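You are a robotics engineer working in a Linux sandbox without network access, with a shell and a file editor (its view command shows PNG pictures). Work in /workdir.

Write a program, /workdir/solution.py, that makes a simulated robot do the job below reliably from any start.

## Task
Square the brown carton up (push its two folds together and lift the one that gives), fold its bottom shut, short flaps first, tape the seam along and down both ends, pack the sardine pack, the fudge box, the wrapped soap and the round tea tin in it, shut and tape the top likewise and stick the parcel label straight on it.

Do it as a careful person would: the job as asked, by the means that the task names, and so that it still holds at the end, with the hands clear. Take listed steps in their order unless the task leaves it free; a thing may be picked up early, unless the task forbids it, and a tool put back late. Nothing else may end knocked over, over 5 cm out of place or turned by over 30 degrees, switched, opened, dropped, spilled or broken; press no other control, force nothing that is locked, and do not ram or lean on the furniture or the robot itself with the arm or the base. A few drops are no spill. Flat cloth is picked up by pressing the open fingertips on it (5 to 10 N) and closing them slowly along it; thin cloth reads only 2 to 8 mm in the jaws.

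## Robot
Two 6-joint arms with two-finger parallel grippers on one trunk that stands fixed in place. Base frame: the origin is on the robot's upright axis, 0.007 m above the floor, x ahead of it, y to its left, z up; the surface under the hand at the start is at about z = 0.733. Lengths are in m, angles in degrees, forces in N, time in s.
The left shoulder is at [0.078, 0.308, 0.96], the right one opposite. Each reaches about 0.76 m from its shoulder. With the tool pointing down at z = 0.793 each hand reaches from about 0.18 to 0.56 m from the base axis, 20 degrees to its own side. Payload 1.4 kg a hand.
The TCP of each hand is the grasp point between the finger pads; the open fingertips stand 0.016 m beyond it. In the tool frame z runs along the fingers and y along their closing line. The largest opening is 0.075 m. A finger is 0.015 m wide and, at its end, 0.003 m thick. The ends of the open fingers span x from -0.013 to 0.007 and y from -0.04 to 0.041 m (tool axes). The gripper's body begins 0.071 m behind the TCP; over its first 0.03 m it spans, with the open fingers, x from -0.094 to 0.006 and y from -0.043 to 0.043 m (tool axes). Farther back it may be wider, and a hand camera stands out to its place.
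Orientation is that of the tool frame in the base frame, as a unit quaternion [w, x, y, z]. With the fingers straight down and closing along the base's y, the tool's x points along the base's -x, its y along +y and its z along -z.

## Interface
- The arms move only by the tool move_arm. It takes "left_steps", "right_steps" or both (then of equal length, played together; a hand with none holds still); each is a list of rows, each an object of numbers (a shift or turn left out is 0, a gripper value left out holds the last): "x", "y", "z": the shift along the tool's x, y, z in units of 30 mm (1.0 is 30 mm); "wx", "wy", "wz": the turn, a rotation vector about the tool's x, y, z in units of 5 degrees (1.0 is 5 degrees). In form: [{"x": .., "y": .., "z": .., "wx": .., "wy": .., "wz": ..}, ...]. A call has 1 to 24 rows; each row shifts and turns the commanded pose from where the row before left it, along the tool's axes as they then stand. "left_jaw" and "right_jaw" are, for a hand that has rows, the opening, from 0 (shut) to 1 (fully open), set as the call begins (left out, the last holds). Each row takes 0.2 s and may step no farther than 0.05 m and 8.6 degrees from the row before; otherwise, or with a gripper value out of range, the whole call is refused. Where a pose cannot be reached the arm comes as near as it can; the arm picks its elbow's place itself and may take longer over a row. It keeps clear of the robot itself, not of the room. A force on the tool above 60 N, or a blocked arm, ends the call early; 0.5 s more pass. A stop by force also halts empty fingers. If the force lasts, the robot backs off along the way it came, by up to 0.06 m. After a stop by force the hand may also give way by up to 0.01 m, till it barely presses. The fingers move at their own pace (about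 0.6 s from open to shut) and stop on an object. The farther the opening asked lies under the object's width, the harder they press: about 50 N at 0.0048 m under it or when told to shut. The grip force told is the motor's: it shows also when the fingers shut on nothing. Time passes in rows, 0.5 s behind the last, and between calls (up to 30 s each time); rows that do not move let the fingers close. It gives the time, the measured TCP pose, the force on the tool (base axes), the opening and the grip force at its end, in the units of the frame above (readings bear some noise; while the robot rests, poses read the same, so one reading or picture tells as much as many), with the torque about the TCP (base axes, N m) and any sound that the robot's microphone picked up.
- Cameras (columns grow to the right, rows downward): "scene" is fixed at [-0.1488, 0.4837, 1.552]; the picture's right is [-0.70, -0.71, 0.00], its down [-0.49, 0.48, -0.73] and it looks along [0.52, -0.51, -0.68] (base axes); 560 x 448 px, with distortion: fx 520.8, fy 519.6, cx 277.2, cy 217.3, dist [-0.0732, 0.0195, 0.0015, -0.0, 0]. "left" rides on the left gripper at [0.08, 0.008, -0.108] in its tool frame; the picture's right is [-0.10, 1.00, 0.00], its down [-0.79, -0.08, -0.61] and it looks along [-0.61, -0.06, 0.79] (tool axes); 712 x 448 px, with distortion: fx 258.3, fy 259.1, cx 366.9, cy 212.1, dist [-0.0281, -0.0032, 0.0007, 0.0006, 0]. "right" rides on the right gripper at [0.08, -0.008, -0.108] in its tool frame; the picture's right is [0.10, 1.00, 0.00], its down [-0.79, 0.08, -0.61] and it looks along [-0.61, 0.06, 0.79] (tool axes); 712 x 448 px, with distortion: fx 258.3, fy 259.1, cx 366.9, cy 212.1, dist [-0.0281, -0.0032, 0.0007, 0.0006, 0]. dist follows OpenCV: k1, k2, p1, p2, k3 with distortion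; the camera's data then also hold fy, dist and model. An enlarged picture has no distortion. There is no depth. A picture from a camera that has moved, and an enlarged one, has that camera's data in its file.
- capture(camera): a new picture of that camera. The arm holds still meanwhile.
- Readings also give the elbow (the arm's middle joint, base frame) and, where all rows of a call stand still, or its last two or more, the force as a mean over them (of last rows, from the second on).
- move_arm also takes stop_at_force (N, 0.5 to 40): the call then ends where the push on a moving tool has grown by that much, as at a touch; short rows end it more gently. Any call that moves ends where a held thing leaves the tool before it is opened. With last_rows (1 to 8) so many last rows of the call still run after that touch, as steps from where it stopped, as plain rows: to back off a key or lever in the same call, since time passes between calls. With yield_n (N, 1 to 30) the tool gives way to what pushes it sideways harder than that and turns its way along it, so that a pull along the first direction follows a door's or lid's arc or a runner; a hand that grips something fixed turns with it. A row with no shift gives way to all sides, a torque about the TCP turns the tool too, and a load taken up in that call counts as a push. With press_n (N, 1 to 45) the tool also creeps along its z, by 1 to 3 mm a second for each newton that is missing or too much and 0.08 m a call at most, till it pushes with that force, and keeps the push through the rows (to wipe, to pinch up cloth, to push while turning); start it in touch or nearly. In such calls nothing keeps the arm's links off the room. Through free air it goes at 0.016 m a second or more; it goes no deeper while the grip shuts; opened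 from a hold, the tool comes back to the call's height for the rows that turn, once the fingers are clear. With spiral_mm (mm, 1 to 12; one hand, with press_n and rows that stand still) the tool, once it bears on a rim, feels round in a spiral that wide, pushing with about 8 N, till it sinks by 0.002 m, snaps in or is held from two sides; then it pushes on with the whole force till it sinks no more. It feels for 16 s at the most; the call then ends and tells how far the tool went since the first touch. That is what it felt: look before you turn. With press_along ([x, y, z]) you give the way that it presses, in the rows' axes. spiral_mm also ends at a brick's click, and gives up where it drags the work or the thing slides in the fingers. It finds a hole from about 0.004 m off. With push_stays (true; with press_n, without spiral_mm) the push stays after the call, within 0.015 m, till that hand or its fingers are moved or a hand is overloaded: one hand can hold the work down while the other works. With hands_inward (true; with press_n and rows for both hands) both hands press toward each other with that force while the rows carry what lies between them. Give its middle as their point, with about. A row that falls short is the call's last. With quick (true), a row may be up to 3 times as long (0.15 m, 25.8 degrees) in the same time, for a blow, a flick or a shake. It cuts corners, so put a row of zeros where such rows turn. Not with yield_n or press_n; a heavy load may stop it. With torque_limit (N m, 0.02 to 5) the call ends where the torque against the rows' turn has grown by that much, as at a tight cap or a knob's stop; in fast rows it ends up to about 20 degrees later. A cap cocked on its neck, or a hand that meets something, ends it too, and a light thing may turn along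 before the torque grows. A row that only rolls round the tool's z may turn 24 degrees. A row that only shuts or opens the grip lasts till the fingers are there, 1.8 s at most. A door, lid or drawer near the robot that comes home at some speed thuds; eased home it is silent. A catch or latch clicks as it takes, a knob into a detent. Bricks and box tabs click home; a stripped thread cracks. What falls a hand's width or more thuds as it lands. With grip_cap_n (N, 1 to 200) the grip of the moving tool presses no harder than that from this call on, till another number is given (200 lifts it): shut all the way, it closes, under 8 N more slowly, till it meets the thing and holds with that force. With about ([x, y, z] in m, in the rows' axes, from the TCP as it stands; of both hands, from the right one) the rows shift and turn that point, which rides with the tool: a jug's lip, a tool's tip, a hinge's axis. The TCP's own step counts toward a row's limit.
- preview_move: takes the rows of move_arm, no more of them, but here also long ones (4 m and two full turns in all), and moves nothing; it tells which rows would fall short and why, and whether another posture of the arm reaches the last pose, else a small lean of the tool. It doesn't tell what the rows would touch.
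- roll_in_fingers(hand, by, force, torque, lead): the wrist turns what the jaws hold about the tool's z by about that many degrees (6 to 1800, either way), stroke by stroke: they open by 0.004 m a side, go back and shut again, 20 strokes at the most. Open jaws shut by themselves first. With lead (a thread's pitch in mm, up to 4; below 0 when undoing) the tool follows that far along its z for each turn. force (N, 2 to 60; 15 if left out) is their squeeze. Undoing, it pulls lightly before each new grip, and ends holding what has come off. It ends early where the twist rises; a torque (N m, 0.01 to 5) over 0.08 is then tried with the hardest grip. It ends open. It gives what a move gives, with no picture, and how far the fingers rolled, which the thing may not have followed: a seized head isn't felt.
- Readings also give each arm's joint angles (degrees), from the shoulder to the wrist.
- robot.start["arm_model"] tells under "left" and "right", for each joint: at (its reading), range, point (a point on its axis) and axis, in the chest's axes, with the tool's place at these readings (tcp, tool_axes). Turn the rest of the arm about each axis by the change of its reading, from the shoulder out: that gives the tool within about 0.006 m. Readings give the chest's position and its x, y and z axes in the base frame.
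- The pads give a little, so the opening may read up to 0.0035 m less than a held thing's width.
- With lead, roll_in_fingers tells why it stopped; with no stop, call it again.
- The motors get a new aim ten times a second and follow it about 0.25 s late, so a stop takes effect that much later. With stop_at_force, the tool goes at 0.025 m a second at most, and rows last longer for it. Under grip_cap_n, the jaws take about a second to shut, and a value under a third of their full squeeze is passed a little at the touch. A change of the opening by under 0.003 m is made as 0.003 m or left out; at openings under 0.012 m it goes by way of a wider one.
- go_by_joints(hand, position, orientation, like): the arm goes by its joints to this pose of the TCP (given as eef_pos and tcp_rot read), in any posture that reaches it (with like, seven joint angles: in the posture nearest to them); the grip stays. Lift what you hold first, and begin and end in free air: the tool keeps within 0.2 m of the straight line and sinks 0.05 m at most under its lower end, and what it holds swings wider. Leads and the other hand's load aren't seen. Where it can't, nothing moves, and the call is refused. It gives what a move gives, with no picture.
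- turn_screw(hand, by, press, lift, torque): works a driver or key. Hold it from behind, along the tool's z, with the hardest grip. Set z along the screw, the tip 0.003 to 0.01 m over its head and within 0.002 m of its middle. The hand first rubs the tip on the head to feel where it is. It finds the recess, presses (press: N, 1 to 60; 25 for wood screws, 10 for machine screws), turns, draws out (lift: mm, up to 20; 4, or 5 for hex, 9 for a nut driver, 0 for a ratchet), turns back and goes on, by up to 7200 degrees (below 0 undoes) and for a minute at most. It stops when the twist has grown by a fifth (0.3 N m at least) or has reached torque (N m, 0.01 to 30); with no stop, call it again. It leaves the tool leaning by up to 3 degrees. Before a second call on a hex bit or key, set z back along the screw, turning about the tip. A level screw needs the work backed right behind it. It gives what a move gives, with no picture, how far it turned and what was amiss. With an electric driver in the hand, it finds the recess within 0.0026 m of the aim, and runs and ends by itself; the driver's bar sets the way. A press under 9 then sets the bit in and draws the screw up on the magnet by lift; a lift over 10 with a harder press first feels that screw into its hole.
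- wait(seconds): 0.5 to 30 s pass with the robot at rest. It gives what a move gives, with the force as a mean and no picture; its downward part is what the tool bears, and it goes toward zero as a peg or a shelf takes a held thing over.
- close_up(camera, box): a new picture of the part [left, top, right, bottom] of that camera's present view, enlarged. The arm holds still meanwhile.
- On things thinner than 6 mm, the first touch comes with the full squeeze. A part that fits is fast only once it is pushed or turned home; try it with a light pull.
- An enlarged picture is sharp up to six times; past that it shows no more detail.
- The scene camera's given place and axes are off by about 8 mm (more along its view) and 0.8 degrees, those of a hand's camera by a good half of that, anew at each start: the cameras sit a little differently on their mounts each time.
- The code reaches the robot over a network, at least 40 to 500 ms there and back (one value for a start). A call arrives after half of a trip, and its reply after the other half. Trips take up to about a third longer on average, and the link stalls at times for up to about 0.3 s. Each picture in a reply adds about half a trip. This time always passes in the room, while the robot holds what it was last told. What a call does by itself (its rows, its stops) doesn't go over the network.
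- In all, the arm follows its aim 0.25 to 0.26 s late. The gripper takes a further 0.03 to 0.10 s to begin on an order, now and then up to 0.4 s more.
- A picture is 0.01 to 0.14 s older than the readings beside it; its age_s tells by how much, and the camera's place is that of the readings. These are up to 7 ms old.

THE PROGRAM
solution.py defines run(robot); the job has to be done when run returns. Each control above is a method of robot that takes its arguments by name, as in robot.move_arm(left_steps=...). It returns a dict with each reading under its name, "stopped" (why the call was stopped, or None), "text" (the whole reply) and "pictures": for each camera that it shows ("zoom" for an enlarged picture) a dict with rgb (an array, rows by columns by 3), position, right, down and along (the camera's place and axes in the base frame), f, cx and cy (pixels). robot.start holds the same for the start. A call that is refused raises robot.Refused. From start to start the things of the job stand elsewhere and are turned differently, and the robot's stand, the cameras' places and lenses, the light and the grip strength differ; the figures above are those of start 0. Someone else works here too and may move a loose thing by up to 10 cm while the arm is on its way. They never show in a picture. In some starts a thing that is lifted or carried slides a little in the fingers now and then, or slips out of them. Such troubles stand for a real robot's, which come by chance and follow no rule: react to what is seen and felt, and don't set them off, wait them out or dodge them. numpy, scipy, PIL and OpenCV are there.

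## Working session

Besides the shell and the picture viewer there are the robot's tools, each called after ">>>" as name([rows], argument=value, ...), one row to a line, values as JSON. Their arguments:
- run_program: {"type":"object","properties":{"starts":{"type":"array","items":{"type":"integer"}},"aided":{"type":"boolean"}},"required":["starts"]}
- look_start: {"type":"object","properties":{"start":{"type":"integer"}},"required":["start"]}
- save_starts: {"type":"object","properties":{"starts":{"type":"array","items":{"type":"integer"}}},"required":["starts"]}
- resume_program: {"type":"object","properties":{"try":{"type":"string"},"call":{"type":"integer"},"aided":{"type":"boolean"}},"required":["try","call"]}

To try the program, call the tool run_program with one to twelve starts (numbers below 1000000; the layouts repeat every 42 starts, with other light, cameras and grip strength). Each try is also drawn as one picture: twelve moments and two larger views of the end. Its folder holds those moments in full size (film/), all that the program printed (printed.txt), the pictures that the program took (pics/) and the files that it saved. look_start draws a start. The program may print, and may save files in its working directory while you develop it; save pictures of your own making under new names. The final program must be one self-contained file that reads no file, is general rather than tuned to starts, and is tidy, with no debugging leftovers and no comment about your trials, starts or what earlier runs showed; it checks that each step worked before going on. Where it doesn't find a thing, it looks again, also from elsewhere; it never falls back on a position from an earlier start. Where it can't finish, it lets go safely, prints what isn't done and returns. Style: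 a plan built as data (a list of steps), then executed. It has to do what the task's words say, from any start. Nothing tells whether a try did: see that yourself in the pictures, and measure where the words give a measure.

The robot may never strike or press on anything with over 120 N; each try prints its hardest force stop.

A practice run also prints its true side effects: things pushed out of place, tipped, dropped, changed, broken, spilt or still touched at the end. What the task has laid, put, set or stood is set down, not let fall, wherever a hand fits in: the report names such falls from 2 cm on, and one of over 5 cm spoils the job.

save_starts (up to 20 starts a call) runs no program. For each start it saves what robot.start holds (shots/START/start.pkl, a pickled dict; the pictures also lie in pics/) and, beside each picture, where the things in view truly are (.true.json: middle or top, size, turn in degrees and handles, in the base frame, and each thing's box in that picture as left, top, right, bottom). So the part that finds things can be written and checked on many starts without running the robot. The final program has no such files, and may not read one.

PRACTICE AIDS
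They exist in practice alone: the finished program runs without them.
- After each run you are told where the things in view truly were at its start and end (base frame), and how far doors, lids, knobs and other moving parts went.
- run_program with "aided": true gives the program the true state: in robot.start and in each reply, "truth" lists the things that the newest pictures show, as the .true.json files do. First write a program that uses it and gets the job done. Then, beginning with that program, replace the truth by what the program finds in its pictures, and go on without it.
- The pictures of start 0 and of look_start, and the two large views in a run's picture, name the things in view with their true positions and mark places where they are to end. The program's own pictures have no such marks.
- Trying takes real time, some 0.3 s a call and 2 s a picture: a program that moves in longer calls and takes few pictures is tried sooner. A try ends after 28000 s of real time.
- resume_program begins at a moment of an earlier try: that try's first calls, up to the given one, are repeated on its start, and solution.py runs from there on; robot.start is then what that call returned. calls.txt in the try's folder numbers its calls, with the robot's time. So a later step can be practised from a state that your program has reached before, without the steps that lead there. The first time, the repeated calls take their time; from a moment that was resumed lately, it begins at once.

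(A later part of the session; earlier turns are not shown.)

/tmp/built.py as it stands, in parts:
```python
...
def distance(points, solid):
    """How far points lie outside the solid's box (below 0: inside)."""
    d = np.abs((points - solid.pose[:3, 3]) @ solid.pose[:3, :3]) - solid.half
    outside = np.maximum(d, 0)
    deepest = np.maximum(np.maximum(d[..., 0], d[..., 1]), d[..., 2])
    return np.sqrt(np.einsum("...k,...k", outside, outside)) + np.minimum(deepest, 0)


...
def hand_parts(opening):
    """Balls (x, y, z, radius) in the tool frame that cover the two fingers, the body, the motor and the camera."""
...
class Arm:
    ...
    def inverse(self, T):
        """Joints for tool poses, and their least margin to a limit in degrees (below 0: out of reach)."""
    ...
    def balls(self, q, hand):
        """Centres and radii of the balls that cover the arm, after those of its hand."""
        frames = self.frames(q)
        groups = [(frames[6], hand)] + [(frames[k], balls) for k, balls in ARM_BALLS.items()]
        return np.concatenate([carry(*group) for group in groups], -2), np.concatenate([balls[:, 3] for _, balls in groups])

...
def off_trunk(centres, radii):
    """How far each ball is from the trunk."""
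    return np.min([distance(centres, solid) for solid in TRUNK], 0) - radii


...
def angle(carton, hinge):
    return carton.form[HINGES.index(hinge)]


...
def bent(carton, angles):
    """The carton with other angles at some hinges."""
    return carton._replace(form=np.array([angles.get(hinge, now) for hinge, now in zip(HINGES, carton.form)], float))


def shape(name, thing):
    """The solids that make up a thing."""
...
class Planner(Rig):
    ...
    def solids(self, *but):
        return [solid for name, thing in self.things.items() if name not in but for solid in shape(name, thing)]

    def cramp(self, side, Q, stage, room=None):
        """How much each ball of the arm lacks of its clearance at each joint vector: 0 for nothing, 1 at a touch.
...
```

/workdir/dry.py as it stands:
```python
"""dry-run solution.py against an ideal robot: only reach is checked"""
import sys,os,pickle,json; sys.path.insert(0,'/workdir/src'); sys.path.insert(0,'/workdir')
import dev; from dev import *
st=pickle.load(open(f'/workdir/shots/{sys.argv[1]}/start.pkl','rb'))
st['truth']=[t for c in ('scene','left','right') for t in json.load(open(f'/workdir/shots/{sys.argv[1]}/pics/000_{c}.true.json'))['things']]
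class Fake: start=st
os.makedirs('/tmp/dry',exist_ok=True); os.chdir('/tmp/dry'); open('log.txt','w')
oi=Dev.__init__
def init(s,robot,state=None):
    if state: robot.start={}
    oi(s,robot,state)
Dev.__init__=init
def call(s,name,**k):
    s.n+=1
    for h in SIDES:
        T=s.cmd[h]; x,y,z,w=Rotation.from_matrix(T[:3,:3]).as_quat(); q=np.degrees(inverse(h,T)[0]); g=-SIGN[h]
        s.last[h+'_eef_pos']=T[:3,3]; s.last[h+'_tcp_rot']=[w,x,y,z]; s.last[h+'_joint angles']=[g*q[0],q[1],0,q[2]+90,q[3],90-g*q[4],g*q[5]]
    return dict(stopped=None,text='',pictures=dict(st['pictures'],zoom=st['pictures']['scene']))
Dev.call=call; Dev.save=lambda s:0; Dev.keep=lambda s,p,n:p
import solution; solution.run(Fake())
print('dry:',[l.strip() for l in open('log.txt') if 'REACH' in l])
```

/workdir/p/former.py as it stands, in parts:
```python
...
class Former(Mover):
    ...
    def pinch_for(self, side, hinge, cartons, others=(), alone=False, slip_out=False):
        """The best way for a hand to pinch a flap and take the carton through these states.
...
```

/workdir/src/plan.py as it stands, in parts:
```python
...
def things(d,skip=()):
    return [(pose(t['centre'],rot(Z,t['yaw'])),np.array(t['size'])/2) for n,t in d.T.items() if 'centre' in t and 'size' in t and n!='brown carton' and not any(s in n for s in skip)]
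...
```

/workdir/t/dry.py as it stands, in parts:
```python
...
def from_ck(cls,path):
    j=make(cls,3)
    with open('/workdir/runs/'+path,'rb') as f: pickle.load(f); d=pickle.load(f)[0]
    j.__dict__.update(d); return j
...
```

```bash
cd /workdir; cat p/rig.py
```

```text
from models import *

# ---------------------------------------------------------------- driving the robot

CAMERAS = SIDES + ("scene",)
OPEN, GENTLY = 0.075, 0.025

# The whole trim holds that of each arm, and then the scene camera's nudge.
ARM_SPREAD = np.repeat([0.009, 0.04, 0.0045, 0.007, 0.0025, 0.007], 3)
TRIM_SPREAD = np.r_[ARM_SPREAD, ARM_SPREAD, 0.008, 0.008, 0.014, [0.014] * 3]
TRIM_OF = {"left": slice(0, 18), "right": slice(18, 36), "scene": slice(36, 42)}

# What a hand carries, in the tool frame: balls that cover it, its weight and where that acts, and the point that it works with;
# then its name, the thing itself, and the tool's pose in its level frame.
Load = namedtuple("Load", "balls weight middle point name thing grip", defaults=(np.zeros((0, 4)), 0.0, TIP, TIP, None, None, None))
Shot = namedtuple("Shot", "camera picture joints openings")


class Failed(Exception):
    """Something did not go as it should; the step may be tried again."""


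def trimmed_eye(shot, trim):
    own = trim[..., TRIM_OF[shot.camera]]
    if shot.camera == "scene":
        return pose(shot.picture["position"], axes(shot.picture["along"], shot.picture["right"])) @ nudge(own)
    arm = Arm(shot.camera, own)
    return arm.forward(shot.joints[shot.camera] + arm.offsets) @ arm.mount


def trim_effect(shot, trim):
    """How each value of the trim nudges the shot's camera."""
    return offset(trimmed_eye(shot, trim), trimmed_eye(shot, trim + 1e-4 * np.eye(len(trim)))).T / 1e-4


class Rig:
    """The robot with true poses in and out: it makes up for joint offsets, friction and softness."""

    def __init__(self, robot):
        self.robot, self.reply, self.sounds, self.wariness = robot, robot.start, "", 0.0
        self.scene = robot.start["pictures"]["scene"]
        self.set_trim(0 * TRIM_SPREAD, np.diag(TRIM_SPREAD ** 2))
        self.greys = {camera: [] for camera in CAMERAS}
        self.load = {side: Load() for side in SIDES}
        self.friction = {side: FRICTION for side in SIDES}
        self.sent, self.aim, self.drag, self.bias, self.push = {}, {}, {}, {}, {}
        self.restart(*SIDES)

    def set_trim(self, trim, doubt):
        self.trim, self.trim_doubt = trim, doubt
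        self.arms = {side: Arm(side, trim[TRIM_OF[side]]) for side in SIDES}

    def restart(self, *sides):
        """Take the measured poses as the commanded ones, as the robot does after a stop."""
        for side in sides:
            self.sent[side], self.aim[side] = self.reading(side), self.joints(side)
            self.drag[side], self.bias[side], self.push[side] = np.zeros(6), np.zeros(6), np.zeros(3)

    def regain(self, side):
        """Command a hand to where it is, since its command isn't known after a row that fell short."""
        here = self.reply
        self.restart(side)
        self.call("go_by_joints", hand=side, position=here[side + "_eef_pos"], orientation=here[side + "_tcp_rot"], like=here[side + "_joint angles"])

    def call(self, control, **arguments):
        try:
            reply = getattr(self.robot, control)(**arguments)
        except self.robot.Refused as refusal:
            raise Failed(f"{control} was refused: {refusal}") from refusal
        peek("call", self, control, reply)  #D
        if "left_eef_pos" in reply:
            self.reply = reply
        self.sounds += " ".join(line for line in reply["text"].split("\n") if "heard" in line)
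        return reply

    def reading(self, side):
        return pose(self.reply[side + "_eef_pos"], Rotation.from_quat(np.roll(self.reply[side + "_tcp_rot"], -1)).as_matrix())

    def joints(self, side):
        return AS_READ[side].inverse(self.reading(side))[0] + self.arms[side].offsets

    def hand(self, side):
        return self.arms[side].forward(self.joints(side))

    def point(self, side):
        """Where the fingertips, or the working point of what they hold, are."""
        return apply(self.hand(side), self.load[side].point)

    def lag(self, side):
        """From the working point to where it should be."""
        return apply(self.arms[side].forward(self.aim[side]), self.load[side].point) - self.point(side)

    def opening(self, side):
        return self.reply[side + "_grip_width"]

    def has_lost(self, side, before):
        """Whether the jaws, which stood at this opening before, may have lost something that they are meant to hold."""
        meant = 0.0005 < self.opening(side) < 0.015 or self.load[side].name or self.load[side].weight
        return bool(meant) and self.opening(side) < max(0.012, before - 0.002)

    def give(self, side, q, force):
        """How far the joints yield under the hand's load and this push."""
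        load = self.load[side]
        torque = np.einsum("...ij,...i", self.arms[side].jacobian(q, load.point), force) + load.weight * self.arms[side].jacobian(q, load.middle)[..., 2, :]
        return torque / STIFFNESS

    def rubbing(self, side, q):
        """How far friction holds the joints back, going the way they last went."""
        return self.drag[side] * self.friction[side] * [1, 1 + 0.8 * max(math.sin(q[1]), -0.3), 1, 1, 1, 1]

    def effort(self, side):
        """The force that the working point exerts, as the joints' yielding shows it."""
        q = self.joints(side)
        strain = AS_READ[side].inverse(self.sent[side])[0] + self.arms[side].offsets - q - self.give(side, q, np.zeros(3)) - self.rubbing(side, q)
        return np.linalg.lstsq(self.arms[side].jacobian(q, self.load[side].point).T / (STIFFNESS * FRICTION)[:, None], strain / FRICTION, rcond=None)[0]

    def leads(self, side, path, forces):
        """By how much the command must run ahead of each joint vector, against friction and softness."""
        at, drags = self.joints(side), []
        for q in path + 0.2 * (self.give(side, path, forces) - self.give(side, path, self.push[side])):
            moving = 1 - np.exp(-((q - at) / 0.004) ** 2)
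            self.drag[side] = self.drag[side] + moving * (np.sign(q - at) - self.drag[side])
            at = at + moving * (q - at)
            drags.append(self.rubbing(side, q))
        return np.array(drags) + self.bias[side] - self.arms[side].offsets + self.give(side, path, forces)

    def learn_friction(self, side):
        """After a move through free air: joints that fell short have more friction than was thought."""
        short = np.clip((self.aim[side] - self.joints(side)) * self.drag[side] ** 3, -0.015, 0.015)
        self.friction[side] = np.clip(self.friction[side] + 0.2 * short, 0.3 * FRICTION, 2.5 * FRICTION)

    def play(self, paths, push=None, jaws=None, **options):
        """Take the arms through joint vectors, one a row, while their pushes change to the given ones."""
        commands = {}
        for side, path in paths.items():
            forces = np.linspace(self.push[side], (push or {}).get(side, np.zeros(3)), len(path) + 1)[1:]
            wanted = admissible(side, path + self.leads(side, path, forces), max(self.opening(side), (jaws or {}).get(side, 0)))
            commands[side] = np.vstack([AS_READ[side].inverse(self.sent[side])[0], wanted])
            self.aim[side], self.push[side] = path[-1], forces[-1]
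        steps = [gap(P[:-1], P[1:]) for side, Q in commands.items() for P in [AS_READ[side].forward(Q)]]
        parts = np.max([np.maximum(far / 0.046, turned / 8) for far, turned in steps], 0).astype(int) + 1
        poses = {side: AS_READ[side].forward(np.concatenate([np.linspace(a, b, n + 1)[1:] for a, b, n in zip(Q, Q[1:], parts)]))
                 for side, Q in commands.items()}
        options.update({side + "_jaw": float(np.clip(width / OPEN, 0, 1)) for side, width in (jaws or {}).items()})
        for first in range(0, parts.sum(), 24):
            for side, P in poses.items():
                P = np.array([self.sent[side], *P[first:first + 24]])
                rows = offset(P[:-1], P[1:]) / np.repeat([0.03, math.radians(5)], 3)
                options[side + "_steps"] = [dict(zip(("x", "y", "z", "wx", "wy", "wz"), row)) for row in rows.tolist()]
            openings, reply = {side: self.opening(side) for side in SIDES}, self.call("move_arm", **options)
            self.sent.update({side: P[first:first + 24][-1] for side, P in poses.items()})
            log("     strain", {k: (mm(gap(self.sent[k], self.reading(k))[0]), round(gap(self.sent[k], self.reading(k))[1])) for k in poses}, parts.sum()) if max(gap(self.sent[k], self.reading(k))[0] for k in poses) > 0.1 else None  #D
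            if any(f"{side} hand): the held thing left" in (reply["stopped"] or "") and not self.has_lost(side, openings[side]) for side in SIDES):
                done = sum(np.linalg.norm(path - self.joints(side), axis=1) for side, path in paths.items()).argmin()
                self.sent = {side: self.reading(side) for side in SIDES}
                return self.play({side: paths.get(side, np.array([self.aim[side]] * len(parts)))[done:] for side in SIDES}, self.push)
            if reply["stopped"]:
                self.restart(*SIDES)
                raise Failed(reply["stopped"])
            if "out of reach" in reply["text"]:
                self.wariness += 0.008
                self.restart(*paths)
                for side in paths:
                    self.regain(side)
                raise Failed("a pose was out of reach")
        for side in paths:
            if np.linalg.norm(self.lag(side)) > 0.055:
                log("   lag", mm(self.lag(side)), self.effort(side).round())  #D
                raise Failed(f"the {side} hand was held up")

    def move(self, goals, speed=0.12, rest=0, **options):
        """Move hands in straight lines to a pose each, or through equally many."""
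        ways = {side: np.array([self.arms[side].forward(self.aim[side]), *np.reshape(goal, (-1, 4, 4))]) for side, goal in goals.items()}
        steps = [gap(P[:-1], P[1:]) for P in ways.values()]
        parts = np.max([np.maximum(far, turned / 250) / (0.2 * speed) for far, turned in steps], 0).astype(int) + 1
        paths = {}
        for side, P in ways.items():
            poses = np.concatenate([blend(A, B, np.linspace(0, 1, n + 1)[1:]) for A, B, n in zip(P, P[1:], parts)] + [P[-1:]] * rest)
            paths[side], margin = self.arms[side].inverse(poses)
            if margin.min() < -8:
                raise Failed(f"the {side} arm cannot go that way")
        self.play(paths, **options)

    def creep(self, goals, within=0.003, tries=3, most=12.0, loose=None, **options):
        """Move, then make up for what the hands lack, but not along the loose ways or beyond a force. True if they got there."""
        for left in range(tries)[::-1]:
            self.move(goals, **options)
            goals, lacks = {side: self.arms[side].forward(self.aim[side]) for side in goals}, {}
            for side, goal in goals.items():
                ways = np.reshape((loose or {}).get(side, []), (-1, 3))
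                goal = pose(-ways.T @ ways @ self.lag(side)) @ goal
                far, turned = gap(goal @ pose(self.load[side].point), self.hand(side) @ pose(self.load[side].point))
                if max(far, 0.0012 * turned) > within:
                    lacks[side] = np.clip(self.arms[side].inverse(goal)[0] - self.joints(side), -0.15, 0.15)
            if not lacks:
                return True
            for side, lack in lacks.items() if left else ():
                strain = np.linalg.norm(self.effort(side) - self.push[side]) / most
                kept = np.median([0 * lack, self.bias[side], self.bias[side] + lack], 0)
                self.bias[side] = np.where(lack * self.drag[side] > 0, self.bias[side] + lack, kept) / max(1, strain)
        return False

    def ease(self, *sides, **push):
        """Let hands stay where they are, with no strain left in the arms but the pushes given."""
        self.bias.update({side: np.zeros(6) for side in sides})
        self.play({side: np.array([self.joints(side)] * 3) for side in sides}, push)

    def lift_off(self, side):
        """Take fingertips off what they press on: backwards, as they may have dug in, and up."""
        self.ease(side)
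        self.move({side: pose(np.outer([0.004, 0.03], Z)) @ self.hand(side) @ pose(-0.02 * Z)}, 0.05)

    def grip(self, side, width, force=200):
        """Set the jaws and give the opening that they come to. Opening leaves the cap on their force as it is."""
        cap = {} if width else {"grip_cap_n": force}
        self.play({side: np.array([self.aim[side]] * (4 if force > 50 else 16))}, self.push, {side: width}, **cap)
        return self.opening(side)

    def wait(self, seconds):
        self.call("wait", seconds=seconds)

    def snapshot(self, camera, picture):
        return Shot(camera, picture, {side: self.joints(side) - self.arms[side].offsets for side in SIDES}, {side: self.opening(side) for side in SIDES})

    def shoot(self, camera, around=None):
        """A new picture; the scene camera's is enlarged to the points given."""
        if around is not None and camera == "scene":
            size = np.array(self.scene["rgb"].shape[1::-1])
            local = apply(inv(trimmed_eye(self.snapshot(camera, self.scene), self.trim)), around)
            pixels = local[:, :2] / local[:, 2:] * self.scene["f"] + [self.scene["cx"], self.scene["cy"]]
            half = size * np.clip((0.5 * np.ptp(pixels, axis=0) + 25) / size, 0.1, 0.5).max()
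            middle = np.clip((pixels.min(0) + pixels.max(0)) / 2, half, size - half)
            box = np.r_[middle - half, middle + half].astype(int).tolist()
            return self.snapshot(camera, self.call("close_up", camera=camera, box=box)["pictures"]["zoom"])
        return self.snapshot(camera, self.call("capture", camera=camera)["pictures"][camera])

    def view(self, shot):
        effect, camera = trim_effect(shot, self.trim), shot.camera
        play = np.repeat([0.0004, 0.0004] if camera == "scene" else np.multiply([0.0015, 0.005], 1 + np.linalg.norm(self.push[camera]) / 3), 3)
        lumps = [lump for side in SIDES for lump in self.arms[side].lumps(shot.joints[side] + self.arms[side].offsets, shot.openings[side], side == camera)]
        return View(shot.picture, trimmed_eye(shot, self.trim), np.linalg.cholesky(effect @ self.trim_doubt @ effect.T + np.diag(play ** 2)),
                    lumps, np.median(self.greys[camera], 0) if self.greys[camera] else None)
```

```bash
cd /workdir; cat p/arms.py; cat t/dry.py; ls runs/108_start30 | head -50; sed -n 941,947p runs/108_start30/calls.txt | cut -c1-400; grep -l "leant" runs/1*/log.txt
```

```text
from geometry import *

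# ---------------------------------------------------------------- the robot's build

SIDES = ("left", "right")
SIGN = {"left": 1.0, "right": -1.0}
OTHER = {"left": "right", "right": "left"}

# Joint vectors are in radians: base yaw, three pitches, wrist yaw, roll; all right-handed,
# and zero with the upper arm upright and the rest pointing ahead.
UPPER, FORE, FORE_UP, WRIST, HAND, HAND_SIDE = 0.264, 0.245, 0.06, 0.074, 0.1663, 0.044
LINKS = pose([[0, 0, 0], [0.02, 0, 0], [0, 0, UPPER], [FORE, 0, FORE_UP], [WRIST, 0, 0], [0, 0, 0]])
JOINT_AXES = (2, 1, 1, 1, 2, 0)
TOOL = pose([HAND, 0, -HAND_SIDE], np.column_stack([-Z, Y, X]))
SHOULDER = {side: np.array([0.06, 0.3 * SIGN[side], 0.96]) for side in SIDES}
LOW = {"left": np.radians([-173, -88, -88, -88, -88, -118]), "right": np.radians([-148, -88, -88, -88, -88, -118])}
HIGH = {"left": np.radians([148, 118, 85, 88, 88, 118]), "right": np.radians([173, 118, 85, 88, 88, 118])}
STIFFNESS = np.array([80.0, 80, 80, 10, 10, 10])
FRICTION = np.radians([0.4, 1.0, 1.0, 1.2, 1.2, 1.2])
MOUNT = {side: pose([0.08, 0.008 * s, -0.108], axes([-0.61, -0.06 * s, 0.79], [-0.1 * s, 1, 0])) for side, s in SIGN.items()}
TRUE_AT = np.radians([0, 10, 16, 64, 0, 0])
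TIP = np.array([-0.003, 0.0, 0.016])
ARM_BALLS = {1: np.array([(0, 0, 0.065, 0.042), (0, 0, 0.13, 0.042), (0, 0, 0.2, 0.042)]),
             2: np.array([(0, 0, 0, 0.055), (0.06, 0, 0.06, 0.045), (0.12, 0, 0.06, 0.038), (0.18, 0, 0.06, 0.038), (0.02, 0, 0.045, 0.08)]),
             3: np.array([(0, 0, 0, 0.045), (0.03, 0, 0.05, 0.035), (0.074, 0, 0.06, 0.037)])}
POLE = np.outer([-0.09, -0.04, 0.02], Z)
TRUNK = [Solid(pose([0, 0, 0.82]), (0.165, 0.42, 0.036)), Solid(pose([-0.05, 0, 1.2]), (0.05, 0.1, 0.4))]


def hand_parts(opening):
    """Balls (x, y, z, radius) in the tool frame that cover the two fingers, the body, the motor and the camera."""
    finger = []
    for s in (0.0, 0.2, 0.45, 0.7, 0.95):
        r = 0.0015 + 0.011 * s
        finger += [(x, opening / 2 + r, 0.0145 - 0.078 * s, r) for x in np.linspace(0.005 - r, r - 0.010 - 0.078 * s, 2 + (s > 0.5))]
    return [np.array(finger), np.array(finger) * [1, -1, 1, 1],
            grid((-0.008, -0.044, -0.080), (-0.029, 0.029), [-0.085], [0.016]),
            grid([-0.044], [0], (-0.12, -0.15, -0.175), [0.032]),
            np.vstack([grid((0.005, 0.023, 0.041, 0.059), [0], [-0.122], [0.008]), (0.088, 0, -0.118, 0.018)])]


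def carry(T, balls):
    """Centres of balls that ride on one pose or many."""
    return balls[:, :3] @ np.swapaxes(T[..., :3, :3], -1, -2) + T[..., None, :3, 3]


def outreach(q):
    """How far the wrist's middle is ahead of the arm's upright axis. Near that, the robot loses track of the posture."""
    pitches = np.cumsum(q[..., 1:4], -1)
    return 0.02 + np.sin(pitches) @ [UPPER, FORE_UP, 0] + np.cos(pitches) @ [0, FORE, WRIST]


class Arm:
    """An arm's geometry. Its trim holds the offsets of its joints, and nudges of its camera and of its stand.

    The stand is placed so that the offsets leave the TCP where it is read in the posture TRUE_AT.
    Joint vectors, poses and trims may be single or come in arrays."""

    def __init__(self, side, trim=np.zeros(18)):
        self.side, self.offsets, self.mount = side, trim[..., :6], MOUNT[side] @ nudge(trim[..., 6:12])
        self.stand = pose(SHOULDER[side])
        read, bare = (self.forward(q)[..., :3, 3] for q in (TRUE_AT, TRUE_AT + self.offsets))
        self.stand = pose(read) @ nudge(trim[..., 12:]) @ pose(-bare) @ self.stand

    def frames(self, q):
        """Frames of the six links and of the tool."""
        q = np.asarray(q)
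        T, frames, cos, sin = self.stand, [], np.cos(q), np.sin(q)
        for n, k in enumerate(JOINT_AXES):
            M = LINKS[n] + np.zeros(q.shape[:-1] + (1, 1))
            i, j = (k + 1) % 3, (k + 2) % 3
            M[..., i, i], M[..., j, j], M[..., j, i], M[..., i, j] = cos[..., n], cos[..., n], sin[..., n], -sin[..., n]
            T = T @ M
            frames.append(T)
        return frames + [T @ TOOL]

    def forward(self, q):
        return self.frames(q)[-1]

    def jacobian(self, q, point):
        """How a point of the tool shifts with each joint."""
        frames = self.frames(q)
        w = np.stack([F[..., :3, k] for F, k in zip(frames, JOINT_AXES)], -1)
        return np.cross(w, apply(frames[-1], point)[..., None] - np.stack([F[..., :3, 3] for F in frames[:6]], -1), axis=-2)

    def inverse(self, T):
        """Joints for tool poses, and their least margin to a limit in degrees (below 0: out of reach)."""
        T = inv(self.stand) @ T
        x, y, z = (np.moveaxis(T[..., :3, k], -1, 0) for k in range(3))
        w = np.moveaxis(apply(T, [-HAND_SIDE, 0, -HAND]), -1, 0)
        q1 = np.arctan2(w[1], w[0])
        c, s = np.cos(q1), np.sin(q1)
        pitch = np.arctan2(-z[2], c * z[0] + s * z[1])
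        q5 = np.arcsin(np.clip(c * z[1] - s * z[0], -1, 1))
        r = np.hypot(w[0], w[1]) - 0.02 - WRIST * np.cos(pitch)
        h = w[2] + WRIST * np.sin(pitch)
        fore, d = math.hypot(FORE, FORE_UP), np.hypot(r, h)
        bend = np.arccos(np.clip((d * d - UPPER ** 2 - fore ** 2) / (2 * UPPER * fore), -1, 1))
        q2 = np.arctan2(r, h) - np.arctan2(fore * np.sin(bend), UPPER + fore * np.cos(bend))
        q3 = bend - math.pi / 2 + math.atan2(FORE_UP, FORE)
        q4 = wrap(pitch - q2 - q3, 2 * math.pi)
        up = np.array([c * np.sin(pitch), s * np.sin(pitch), np.cos(pitch)])
        q = np.stack([q1, q2, q3, q4, q5, np.arctan2((up * y).sum(0), -(up * x).sum(0))], -1)
        low, high = self.limits()
        return q, np.minimum(np.degrees(np.minimum(q - low, high - q).min(-1)), 500 * np.minimum(UPPER + fore - d, outreach(q) - 0.03))

    def limits(self):
        return LOW[self.side] + np.maximum(self.offsets, 0), HIGH[self.side] + np.minimum(self.offsets, 0)

    def balls(self, q, hand):
        """Centres and radii of the balls that cover the arm, after those of its hand."""
        frames = self.frames(q)
        groups = [(frames[6], hand)] + [(frames[k], balls) for k, balls in ARM_BALLS.items()]
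        return np.concatenate([carry(*group) for group in groups], -2), np.concatenate([balls[:, 3] for _, balls in groups])

    def lumps(self, q, opening, own_camera):
        """Convex groups of balls that hide things from a camera."""
        frames = self.frames(q)
        parts = hand_parts(opening)
        parts[:3] = [part * [1, 1, 1, 0] + np.c_[0 * r, 0.3 * r * np.sign(part[:, 1]), 0 * r, 1.3 * r] for part in parts[:3] for r in [part[:, 3]]]
        groups = [(frames[6], part) for part in parts[:4 if own_camera else 5]]
        groups += [(frames[0], np.array([(0, 0, -0.1, 0.05), (0.01, 0, 0, 0.055)])), (frames[2], ARM_BALLS[2][:4]),
                   (frames[1], np.array([(0, 0, 0, 0.045), (0, 0, UPPER, 0.045)])), (frames[3], ARM_BALLS[3])]
        return [(carry(*group), group[1][:, 3] + (0.003 if own_camera else 0.01)) for group in groups]


AS_READ = {side: Arm(side) for side in SIDES}


def off_trunk(centres, radii):
    """How far each ball is from the trunk."""
    return np.min([distance(centres, solid) for solid in TRUNK], 0) - radii


def admissible(side, Q, opening):
    """The nearest joint vectors that the robot will take as a command."""
    for _ in range(2):
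        room = off_trunk(*AS_READ[side].balls(Q[:, None] + 0.001 * np.eye(7, 6), np.vstack(hand_parts(opening)))).min(-1)
        slope = (room[:, :6] - room[:, 6:]) / 0.001
        Q = Q + slope * np.clip(0.006 - room[:, 6:], 0, 0.02) / ((slope ** 2).sum(1, keepdims=True) + 0.001)
    least = np.maximum(LOW[side], np.radians([-180, -90, -74, -90, -86, -120]))
    return np.clip(Q, least + 0.02, HIGH[side] - [0.02, 0.02, 0.02, 0.02, 0.05, 0.02])
from common import *
from survey import *
import copy
LAY=pickle.load(open('/workdir/t/lay.pkl','rb')); st=pickle.load(open('/workdir/shots/9/start.pkl','rb'))
def make(cls,n):
    class Fake:
        start=st; Refused=KeyError; t=0
        def move_arm(s,**k):
            s.t+=.7+.2*max([len(b) for a,b in k.items() if 'steps' in a]+[0]); r=dict(j.reply,stopped=None,text='',time=s.t)
            for h in SIDES:
                T=AS_READ[h].forward(j.aim[h]); r[h+'_eef_pos']=T[:3,3]; r[h+'_tcp_rot']=np.roll(Rotation.from_matrix(T[:3,:3]).as_quat(),1)
                if h+'_jaw' in k: r[h+'_grip_width']=max(k[h+'_jaw']*.075,getattr(j,'fake_width',.003))
            return r
        wait=move_arm
    class Dry(cls):
        def shoot(s,*a,**k): pass
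        look=shoot
        def watch(s,*g,**k):
            if g: s.things['carton']=g[0]
            return s.carton
        def close_look(s,side,name): j.fake_width=2*GOODS[name][1][1] if name in GOODS else .022; return True
        def review(s): pass
        def check_held(s,side): pass
        def pinch(s,*a): j.fake_width=.003; cls.pinch(s,*a)
    j=Dry(Fake()); j.table,j.things=copy.deepcopy(LAY[n]); j.home=dict(j.things)
    feet=corners([s for s in j.solids() if s.colour]); j.free=cv2.convexHull(feet[feet[:,2]<j.table+.02,:2].astype(np.float32))[:,0].astype(float)
    j.step_back(); return j
def from_ck(cls,path):
    j=make(cls,3)
    with open('/workdir/runs/'+path,'rb') as f: pickle.load(f); d=pickle.load(f)[0]
    j.__dict__.update(d); return j
def replay(cls,run,n,count=3):
    """A job in the state of the last checkpoint before call n, with the readings and the last pictures of call n; its real watch() is j.real_watch."""
    import harness,os,types
    ck=[f for f in sorted(glob.glob(f'/workdir/runs/{run}/ck*.pkl')) if int(f[-8:-4])<=n][-1]
    j=from_ck(cls,ck[14:]); shots=[]
    for k in range(n-count+1,n+1):
        d=pickle.load(open(f'/workdir/runs/{run}/shot{k:03d}.pkl','rb')); r=j.reply=d['last']; p=d['pic']
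        cam=min(SIDES,key=lambda s:np.linalg.norm(np.array(r[s+'_eef_pos'])-p['position'])); cam=cam if np.linalg.norm(np.array(r[cam+'_eef_pos'])-p['position'])<.2 else 'scene'
        shots.append(j.snapshot(cam,p))
    j.restart(*SIDES); harness.H.T=d['T']; harness.H.job=j; j.true=harness.true_carton()
    j.look=lambda *a,**k:[j.view(s) for s in shots]; j.real_watch=types.MethodType(cls.watch,j); return j
calls.txt
ck0045.pkl
ck0146.pkl
ck0241.pkl
ck0282.pkl
ck0327.pkl
ck0365.pkl
ck0457.pkl
ck0490.pkl
ck0616.pkl
ck0633.pkl
ck0673.pkl
ck0754.pkl
ck0801.pkl
ck0849.pkl
ck0895.pkl
ck0926.pkl
ck0970.pkl
ck1010.pkl
ck1101.pkl
ck1132.pkl
ck1301.pkl
ck1319.pkl
ck1341.pkl
ck1380.pkl
ck1455.pkl
film
film.png
log.txt
o005_001_carton.jpg
o005_002_leaflet.jpg
o045_003_carton.jpg
o045_004_carton.jpg
o045_005_carton.jpg
o045_006_carton.jpg
o045_007_carton.jpg
o045_008_carton.jpg
o045_009_carton.jpg
o045_010_carton.jpg
o045_011_carton.jpg
o045_012_carton.jpg
o045_013_carton.jpg
o045_014_carton.jpg
o045_015_carton.jpg
o045_016_carton.jpg
o045_017_carton.jpg
o045_018_carton.jpg
o045_019_carton.jpg
o045_020_carton.jpg
o045_021_carton.jpg
941 1460.3 s move_arm
942 1464.5 s move_arm
943 1465.4 s move_arm
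944 1468.2 s wait
945 1468.5 s capture
946 1470.8 s move_arm
947 1472.8 s move_arm
runs/108_start30/log.txt
```

```bash
cd /workdir; grep -n "def pinch_for" -A32 p/former.py; cat > t/x30.py <<'E'
from dry import *
from job import *
j=from_ck(Job,'108_start30/ck0926.pkl')
carton=j.carton; hinge=(SHORT[0],'top')
cartons=[bent(carton,{hinge:a}) for a in (angle(carton,hinge),25,42,57,33)]
for s in SIDES:
    c=j.pinch_for(s,hinge,cartons); print(s,why(c))
    for P in c.poses:
        q=j.arms[s].inverse(P)[0]; L=j.cramp(s,q,Stage(P,0.003,j.solids('carton')))
        C,r=j.arms[s].balls(q,np.vstack(hand_parts(.003)))
        k=L.argmax(); print(np.degrees(q).round(),k,len(L),L[k].round(2),mm(C[k]),mm(r[k]),'trunk',mm(off_trunk(C,r).min()),off_trunk(C,r).argmin(),'table',mm((C[:,2]-r-j.table).min()),{n:mm(min((distance(C[-11:],so)-r[-11:]).min() for so in shape(n,t))) for n,t in j.things.items()})
E
cd t; OPENBLAS_NUM_THREADS=1 python3 x30.py; cd ..; ls runs/108_start30/ | grep -c shot; ls runs/108_start30/pics | sed -n '1,3p'; ls runs/108_start30/pics | wc -l
```

```text
285:    def pinch_for(self, side, hinge, cartons, others=(), alone=False, slip_out=False):
286-        """The best way for a hand to pinch a flap and take the carton through these states.
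287-
288-        Alone, it must hold the carton over its middle, or that swings down. It may leave by slipping out backwards, with the jaws just loose."""
289-        lean, flip, off, skew = grid(range(-70, 71, 10), (0, 180), np.linspace(-1, 1, 7), (0, -12, -24) if alone else [0]).T
290-        plates = [carton_plates(carton) for carton in cartons]
291-        flaps = [P.pop(hinge) for P in plates]
292-        at, turns = np.outer(off * (flaps[0].half[0] - (0.02 if slip_out else 0.035)), X) + (FLAP / 2 - 0.018) * Z, rot(Y, 180 + lean) @ rot(Z, flip)
293-        entry, held, out = pose(at, rot(X, skew) @ turns), pose(at, turns), pose(0.055 * Z - 0.015 * turns[:, :, 2])
294-        solids, rests = self.solids("carton"), [list(P.values()) for P in plates]
295-        stages = [Stage(flaps[0].pose @ out @ entry, PINCH, solids + rests[0] + flaps[:1]), Stage(flaps[0].pose @ entry, PINCH, solids, rests[0])]
296-        stages += [Stage(flap.pose @ held, CARD, solids, rest) for flap, rest in zip(flaps[1:], rests[1:])]
297-        leaving = (held @ pose(-0.075 * Z), LOOSE) if slip_out else (out @ held, PINCH)
298-        stages.append(Stage(flaps[-1].pose @ leaving[0], leaving[1], solids + rests[-1] + flaps[-1:] * slip_out))
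299-        stages[:len(others)] = [stage._replace(other=q) for stage, q in zip(stages, others)]
300-        lever = at[:, 0] - apply(inv(flaps[-1].pose), sheared(cartons[-1], 90).pose[:3, 3])[0]
301-        return self.choose(side, stages, 0.5 * off ** 2 + (lean / 80) ** 2 + (skew / 30) ** 2 + alone * (lever / 0.07) ** 4)
302-
303-    def work_spots(self, cartons, yaw=FOLDING, step=0.02, yaws=None, but=()):
304-        """Moves for the standing carton in these states, and what each costs for lack of room and of reach. The first leaves it in place."""
305-        B = sheared(cartons[0], 90).pose
306-        steps = np.r_[[[*(B[:2, 3] - WORK_SPOT), heading(B[:3, 0])]], grid(*[np.arange(-4, 5) * step] * 2, yaws or yaw + np.arange(-3, 4) * 200 * step)]
307-        places = pose(np.c_[WORK_SPOT + steps[:, :2], np.zeros(len(steps))], rot(Z, wrap(steps[:, 2] - steps[0, 2], 180))) @ pose(-B[:3, 3] * [1, 1, 0])
308-        unhandy = ((steps[:, :2] / 0.045) ** 2).sum(1) + np.minimum((wrap(steps[:, 2] - yaw, 180) / 6) ** 2, 4)
309-        return places, np.max([self.crowding(places, shape("carton", c), self.solids("carton", *but), 0.045, 0.03) for c in cartons], 0) + unhandy * min(1, 0.02 / step) ** 2
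310-
311-    def pinch(self, carton, choices):
312-        self.come_to(choices, (PINCH, PINCH))
313-        self.check_still(carton)
314-        self.creep({c.side: c.poses[1] for c in choices}, 0.004, 2, 5)
315-        for c in choices:
316-            if not 0.0012 < self.grip(c.side, 0) < 0.0065:
317-                raise Failed("the jaws missed the flap")
left [('left', np.float64(95.86), 'margin', -48, 'lack', array([1.3, 1.6, 1.8, 1.4, 1.4, 1.5, 1.6]), 'q', array([-73.,  67., -49.,  96.,  68.,  65.]))]
[-73.  67. -49.  96.  68.  65.] 0 49 0.0 [375. -86. 958.] 2.0 trunk 70.0 45 table 162.0 {'carton': np.float64(57.0), 'leaflet': np.float64(474.0), 'feeder': np.float64(356.0), 'tape gun': np.float64(433.0)}
[-71.  68. -38.  80.  68.  69.] 0 49 0.0 [387. -79. 898.] 2.0 trunk 44.0 48 table 102.0 {'carton': np.float64(36.0), 'leaflet': np.float64(438.0), 'feeder': np.float64(325.0), 'tape gun': np.float64(416.0)}
[-71.  89. -76. 116.  66.  75.] 0 49 0.0 [390. -78. 891.] 2.0 trunk 39.0 48 table 88.0 {'carton': np.float64(31.0), 'leaflet': np.float64(426.0), 'feeder': np.float64(315.0), 'tape gun': np.float64(405.0)}
[-71.  92. -76. 127.  65.  79.] 0 49 0.0 [386. -61. 882.] 2.0 trunk 33.0 48 table 76.0 {'carton': np.float64(24.0), 'leaflet': np.float64(421.0), 'feeder': np.float64(304.0), 'tape gun': np.float64(411.0)}
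[-70.  95. -76. 136.  64.  82.] 32 49 0.18 [ 215. -148.  886.] 32.0 trunk 26.0 32 table 58.0 {'carton': np.float64(19.0), 'leaflet': np.float64(419.0), 'feeder': np.float64(297.0), 'tape gun': np.float64(417.0)}
[-71.  91. -76. 121.  65.  76.] 0 49 0.0 [388. -70. 887.] 2.0 trunk 36.0 48 table 83.0 {'carton': np.float64(29.0), 'leaflet': np.float64(423.0), 'feeder': np.float64(309.0), 'tape gun': np.float64(407.0)}
[-72.  86. -76. 127.  65.  75.] 0 49 0.0 [379. -70. 931.] 2.0 trunk 41.0 48 table 128.0 {'carton': np.float64(38.0), 'leaflet': np.float64(447.0), 'feeder': np.float64(326.0), 'tape gun': np.float64(423.0)}
right [('right', np.float64(3.74), 'margin', 15, 'lack', array([0. , 0. , 0. , 0. , 0.9, 0. , 0. ]), 'q', array([34., 21., -8., 67., -0.,  8.]))]
[34. 21. -8. 67. -0.  8.] 0 49 0.0 [339. -96. 955.] 2.0 trunk 121.0 45 table 218.0 {'carton': np.float64(195.0), 'leaflet': np.float64(401.0), 'feeder': np.float64(329.0), 'tape gun': np.float64(492.0)}
[34. 24.  4. 52. -0.  8.] 0 49 0.0 [342. -94. 885.] 2.0 trunk 123.0 38 table 148.0 {'carton': np.float64(126.0), 'leaflet': np.float64(366.0), 'feeder': np.float64(263.0), 'tape gun': np.float64(491.0)}
[19. 25.  7. 50. 26. -3.] 0 49 0.0 [ 351. -114.  881.] 2.0 trunk 123.0 38 table 142.0 {'carton': np.float64(101.0), 'leaflet': np.float64(316.0), 'feeder': np.float64(263.0), 'tape gun': np.float64(458.0)}
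[ 11.  33.   5.  53.  43. -12.] 0 49 0.0 [ 357. -126.  874.] 2.0 trunk 118.0 38 table 133.0 {'carton': np.float64(55.0), 'leaflet': np.float64(279.0), 'feeder': np.float64(255.0), 'tape gun': np.float64(378.0)}
[  5.  44.  -1.  62.  56. -23.] 0 49 0.0 [ 361. -134.  864.] 2.0 trunk 111.0 38 table 122.0 {'carton': np.float64(2.0), 'leaflet': np.float64(242.0), 'feeder': np.float64(248.0), 'tape gun': np.float64(310.0)}
[15. 28.  6. 51. 34. -7.] 0 49 0.0 [ 354. -120.  878.] 2.0 trunk 121.0 38 table 138.0 {'carton': np.float64(82.0), 'leaflet': np.float64(299.0), 'feeder': np.float64(260.0), 'tape gun': np.float64(420.0)}
[  9.  28.  -7.  68.  34. -13.] 0 49 0.0 [ 368. -155.  937.] 2.0 trunk 121.0 38 table 197.0 {'carton': np.float64(136.0), 'leaflet': np.float64(320.0), 'feeder': np.float64(323.0), 'tape gun': np.float64(419.0)}
524
000_left.json
000_left.png
000_right.json
1054
```

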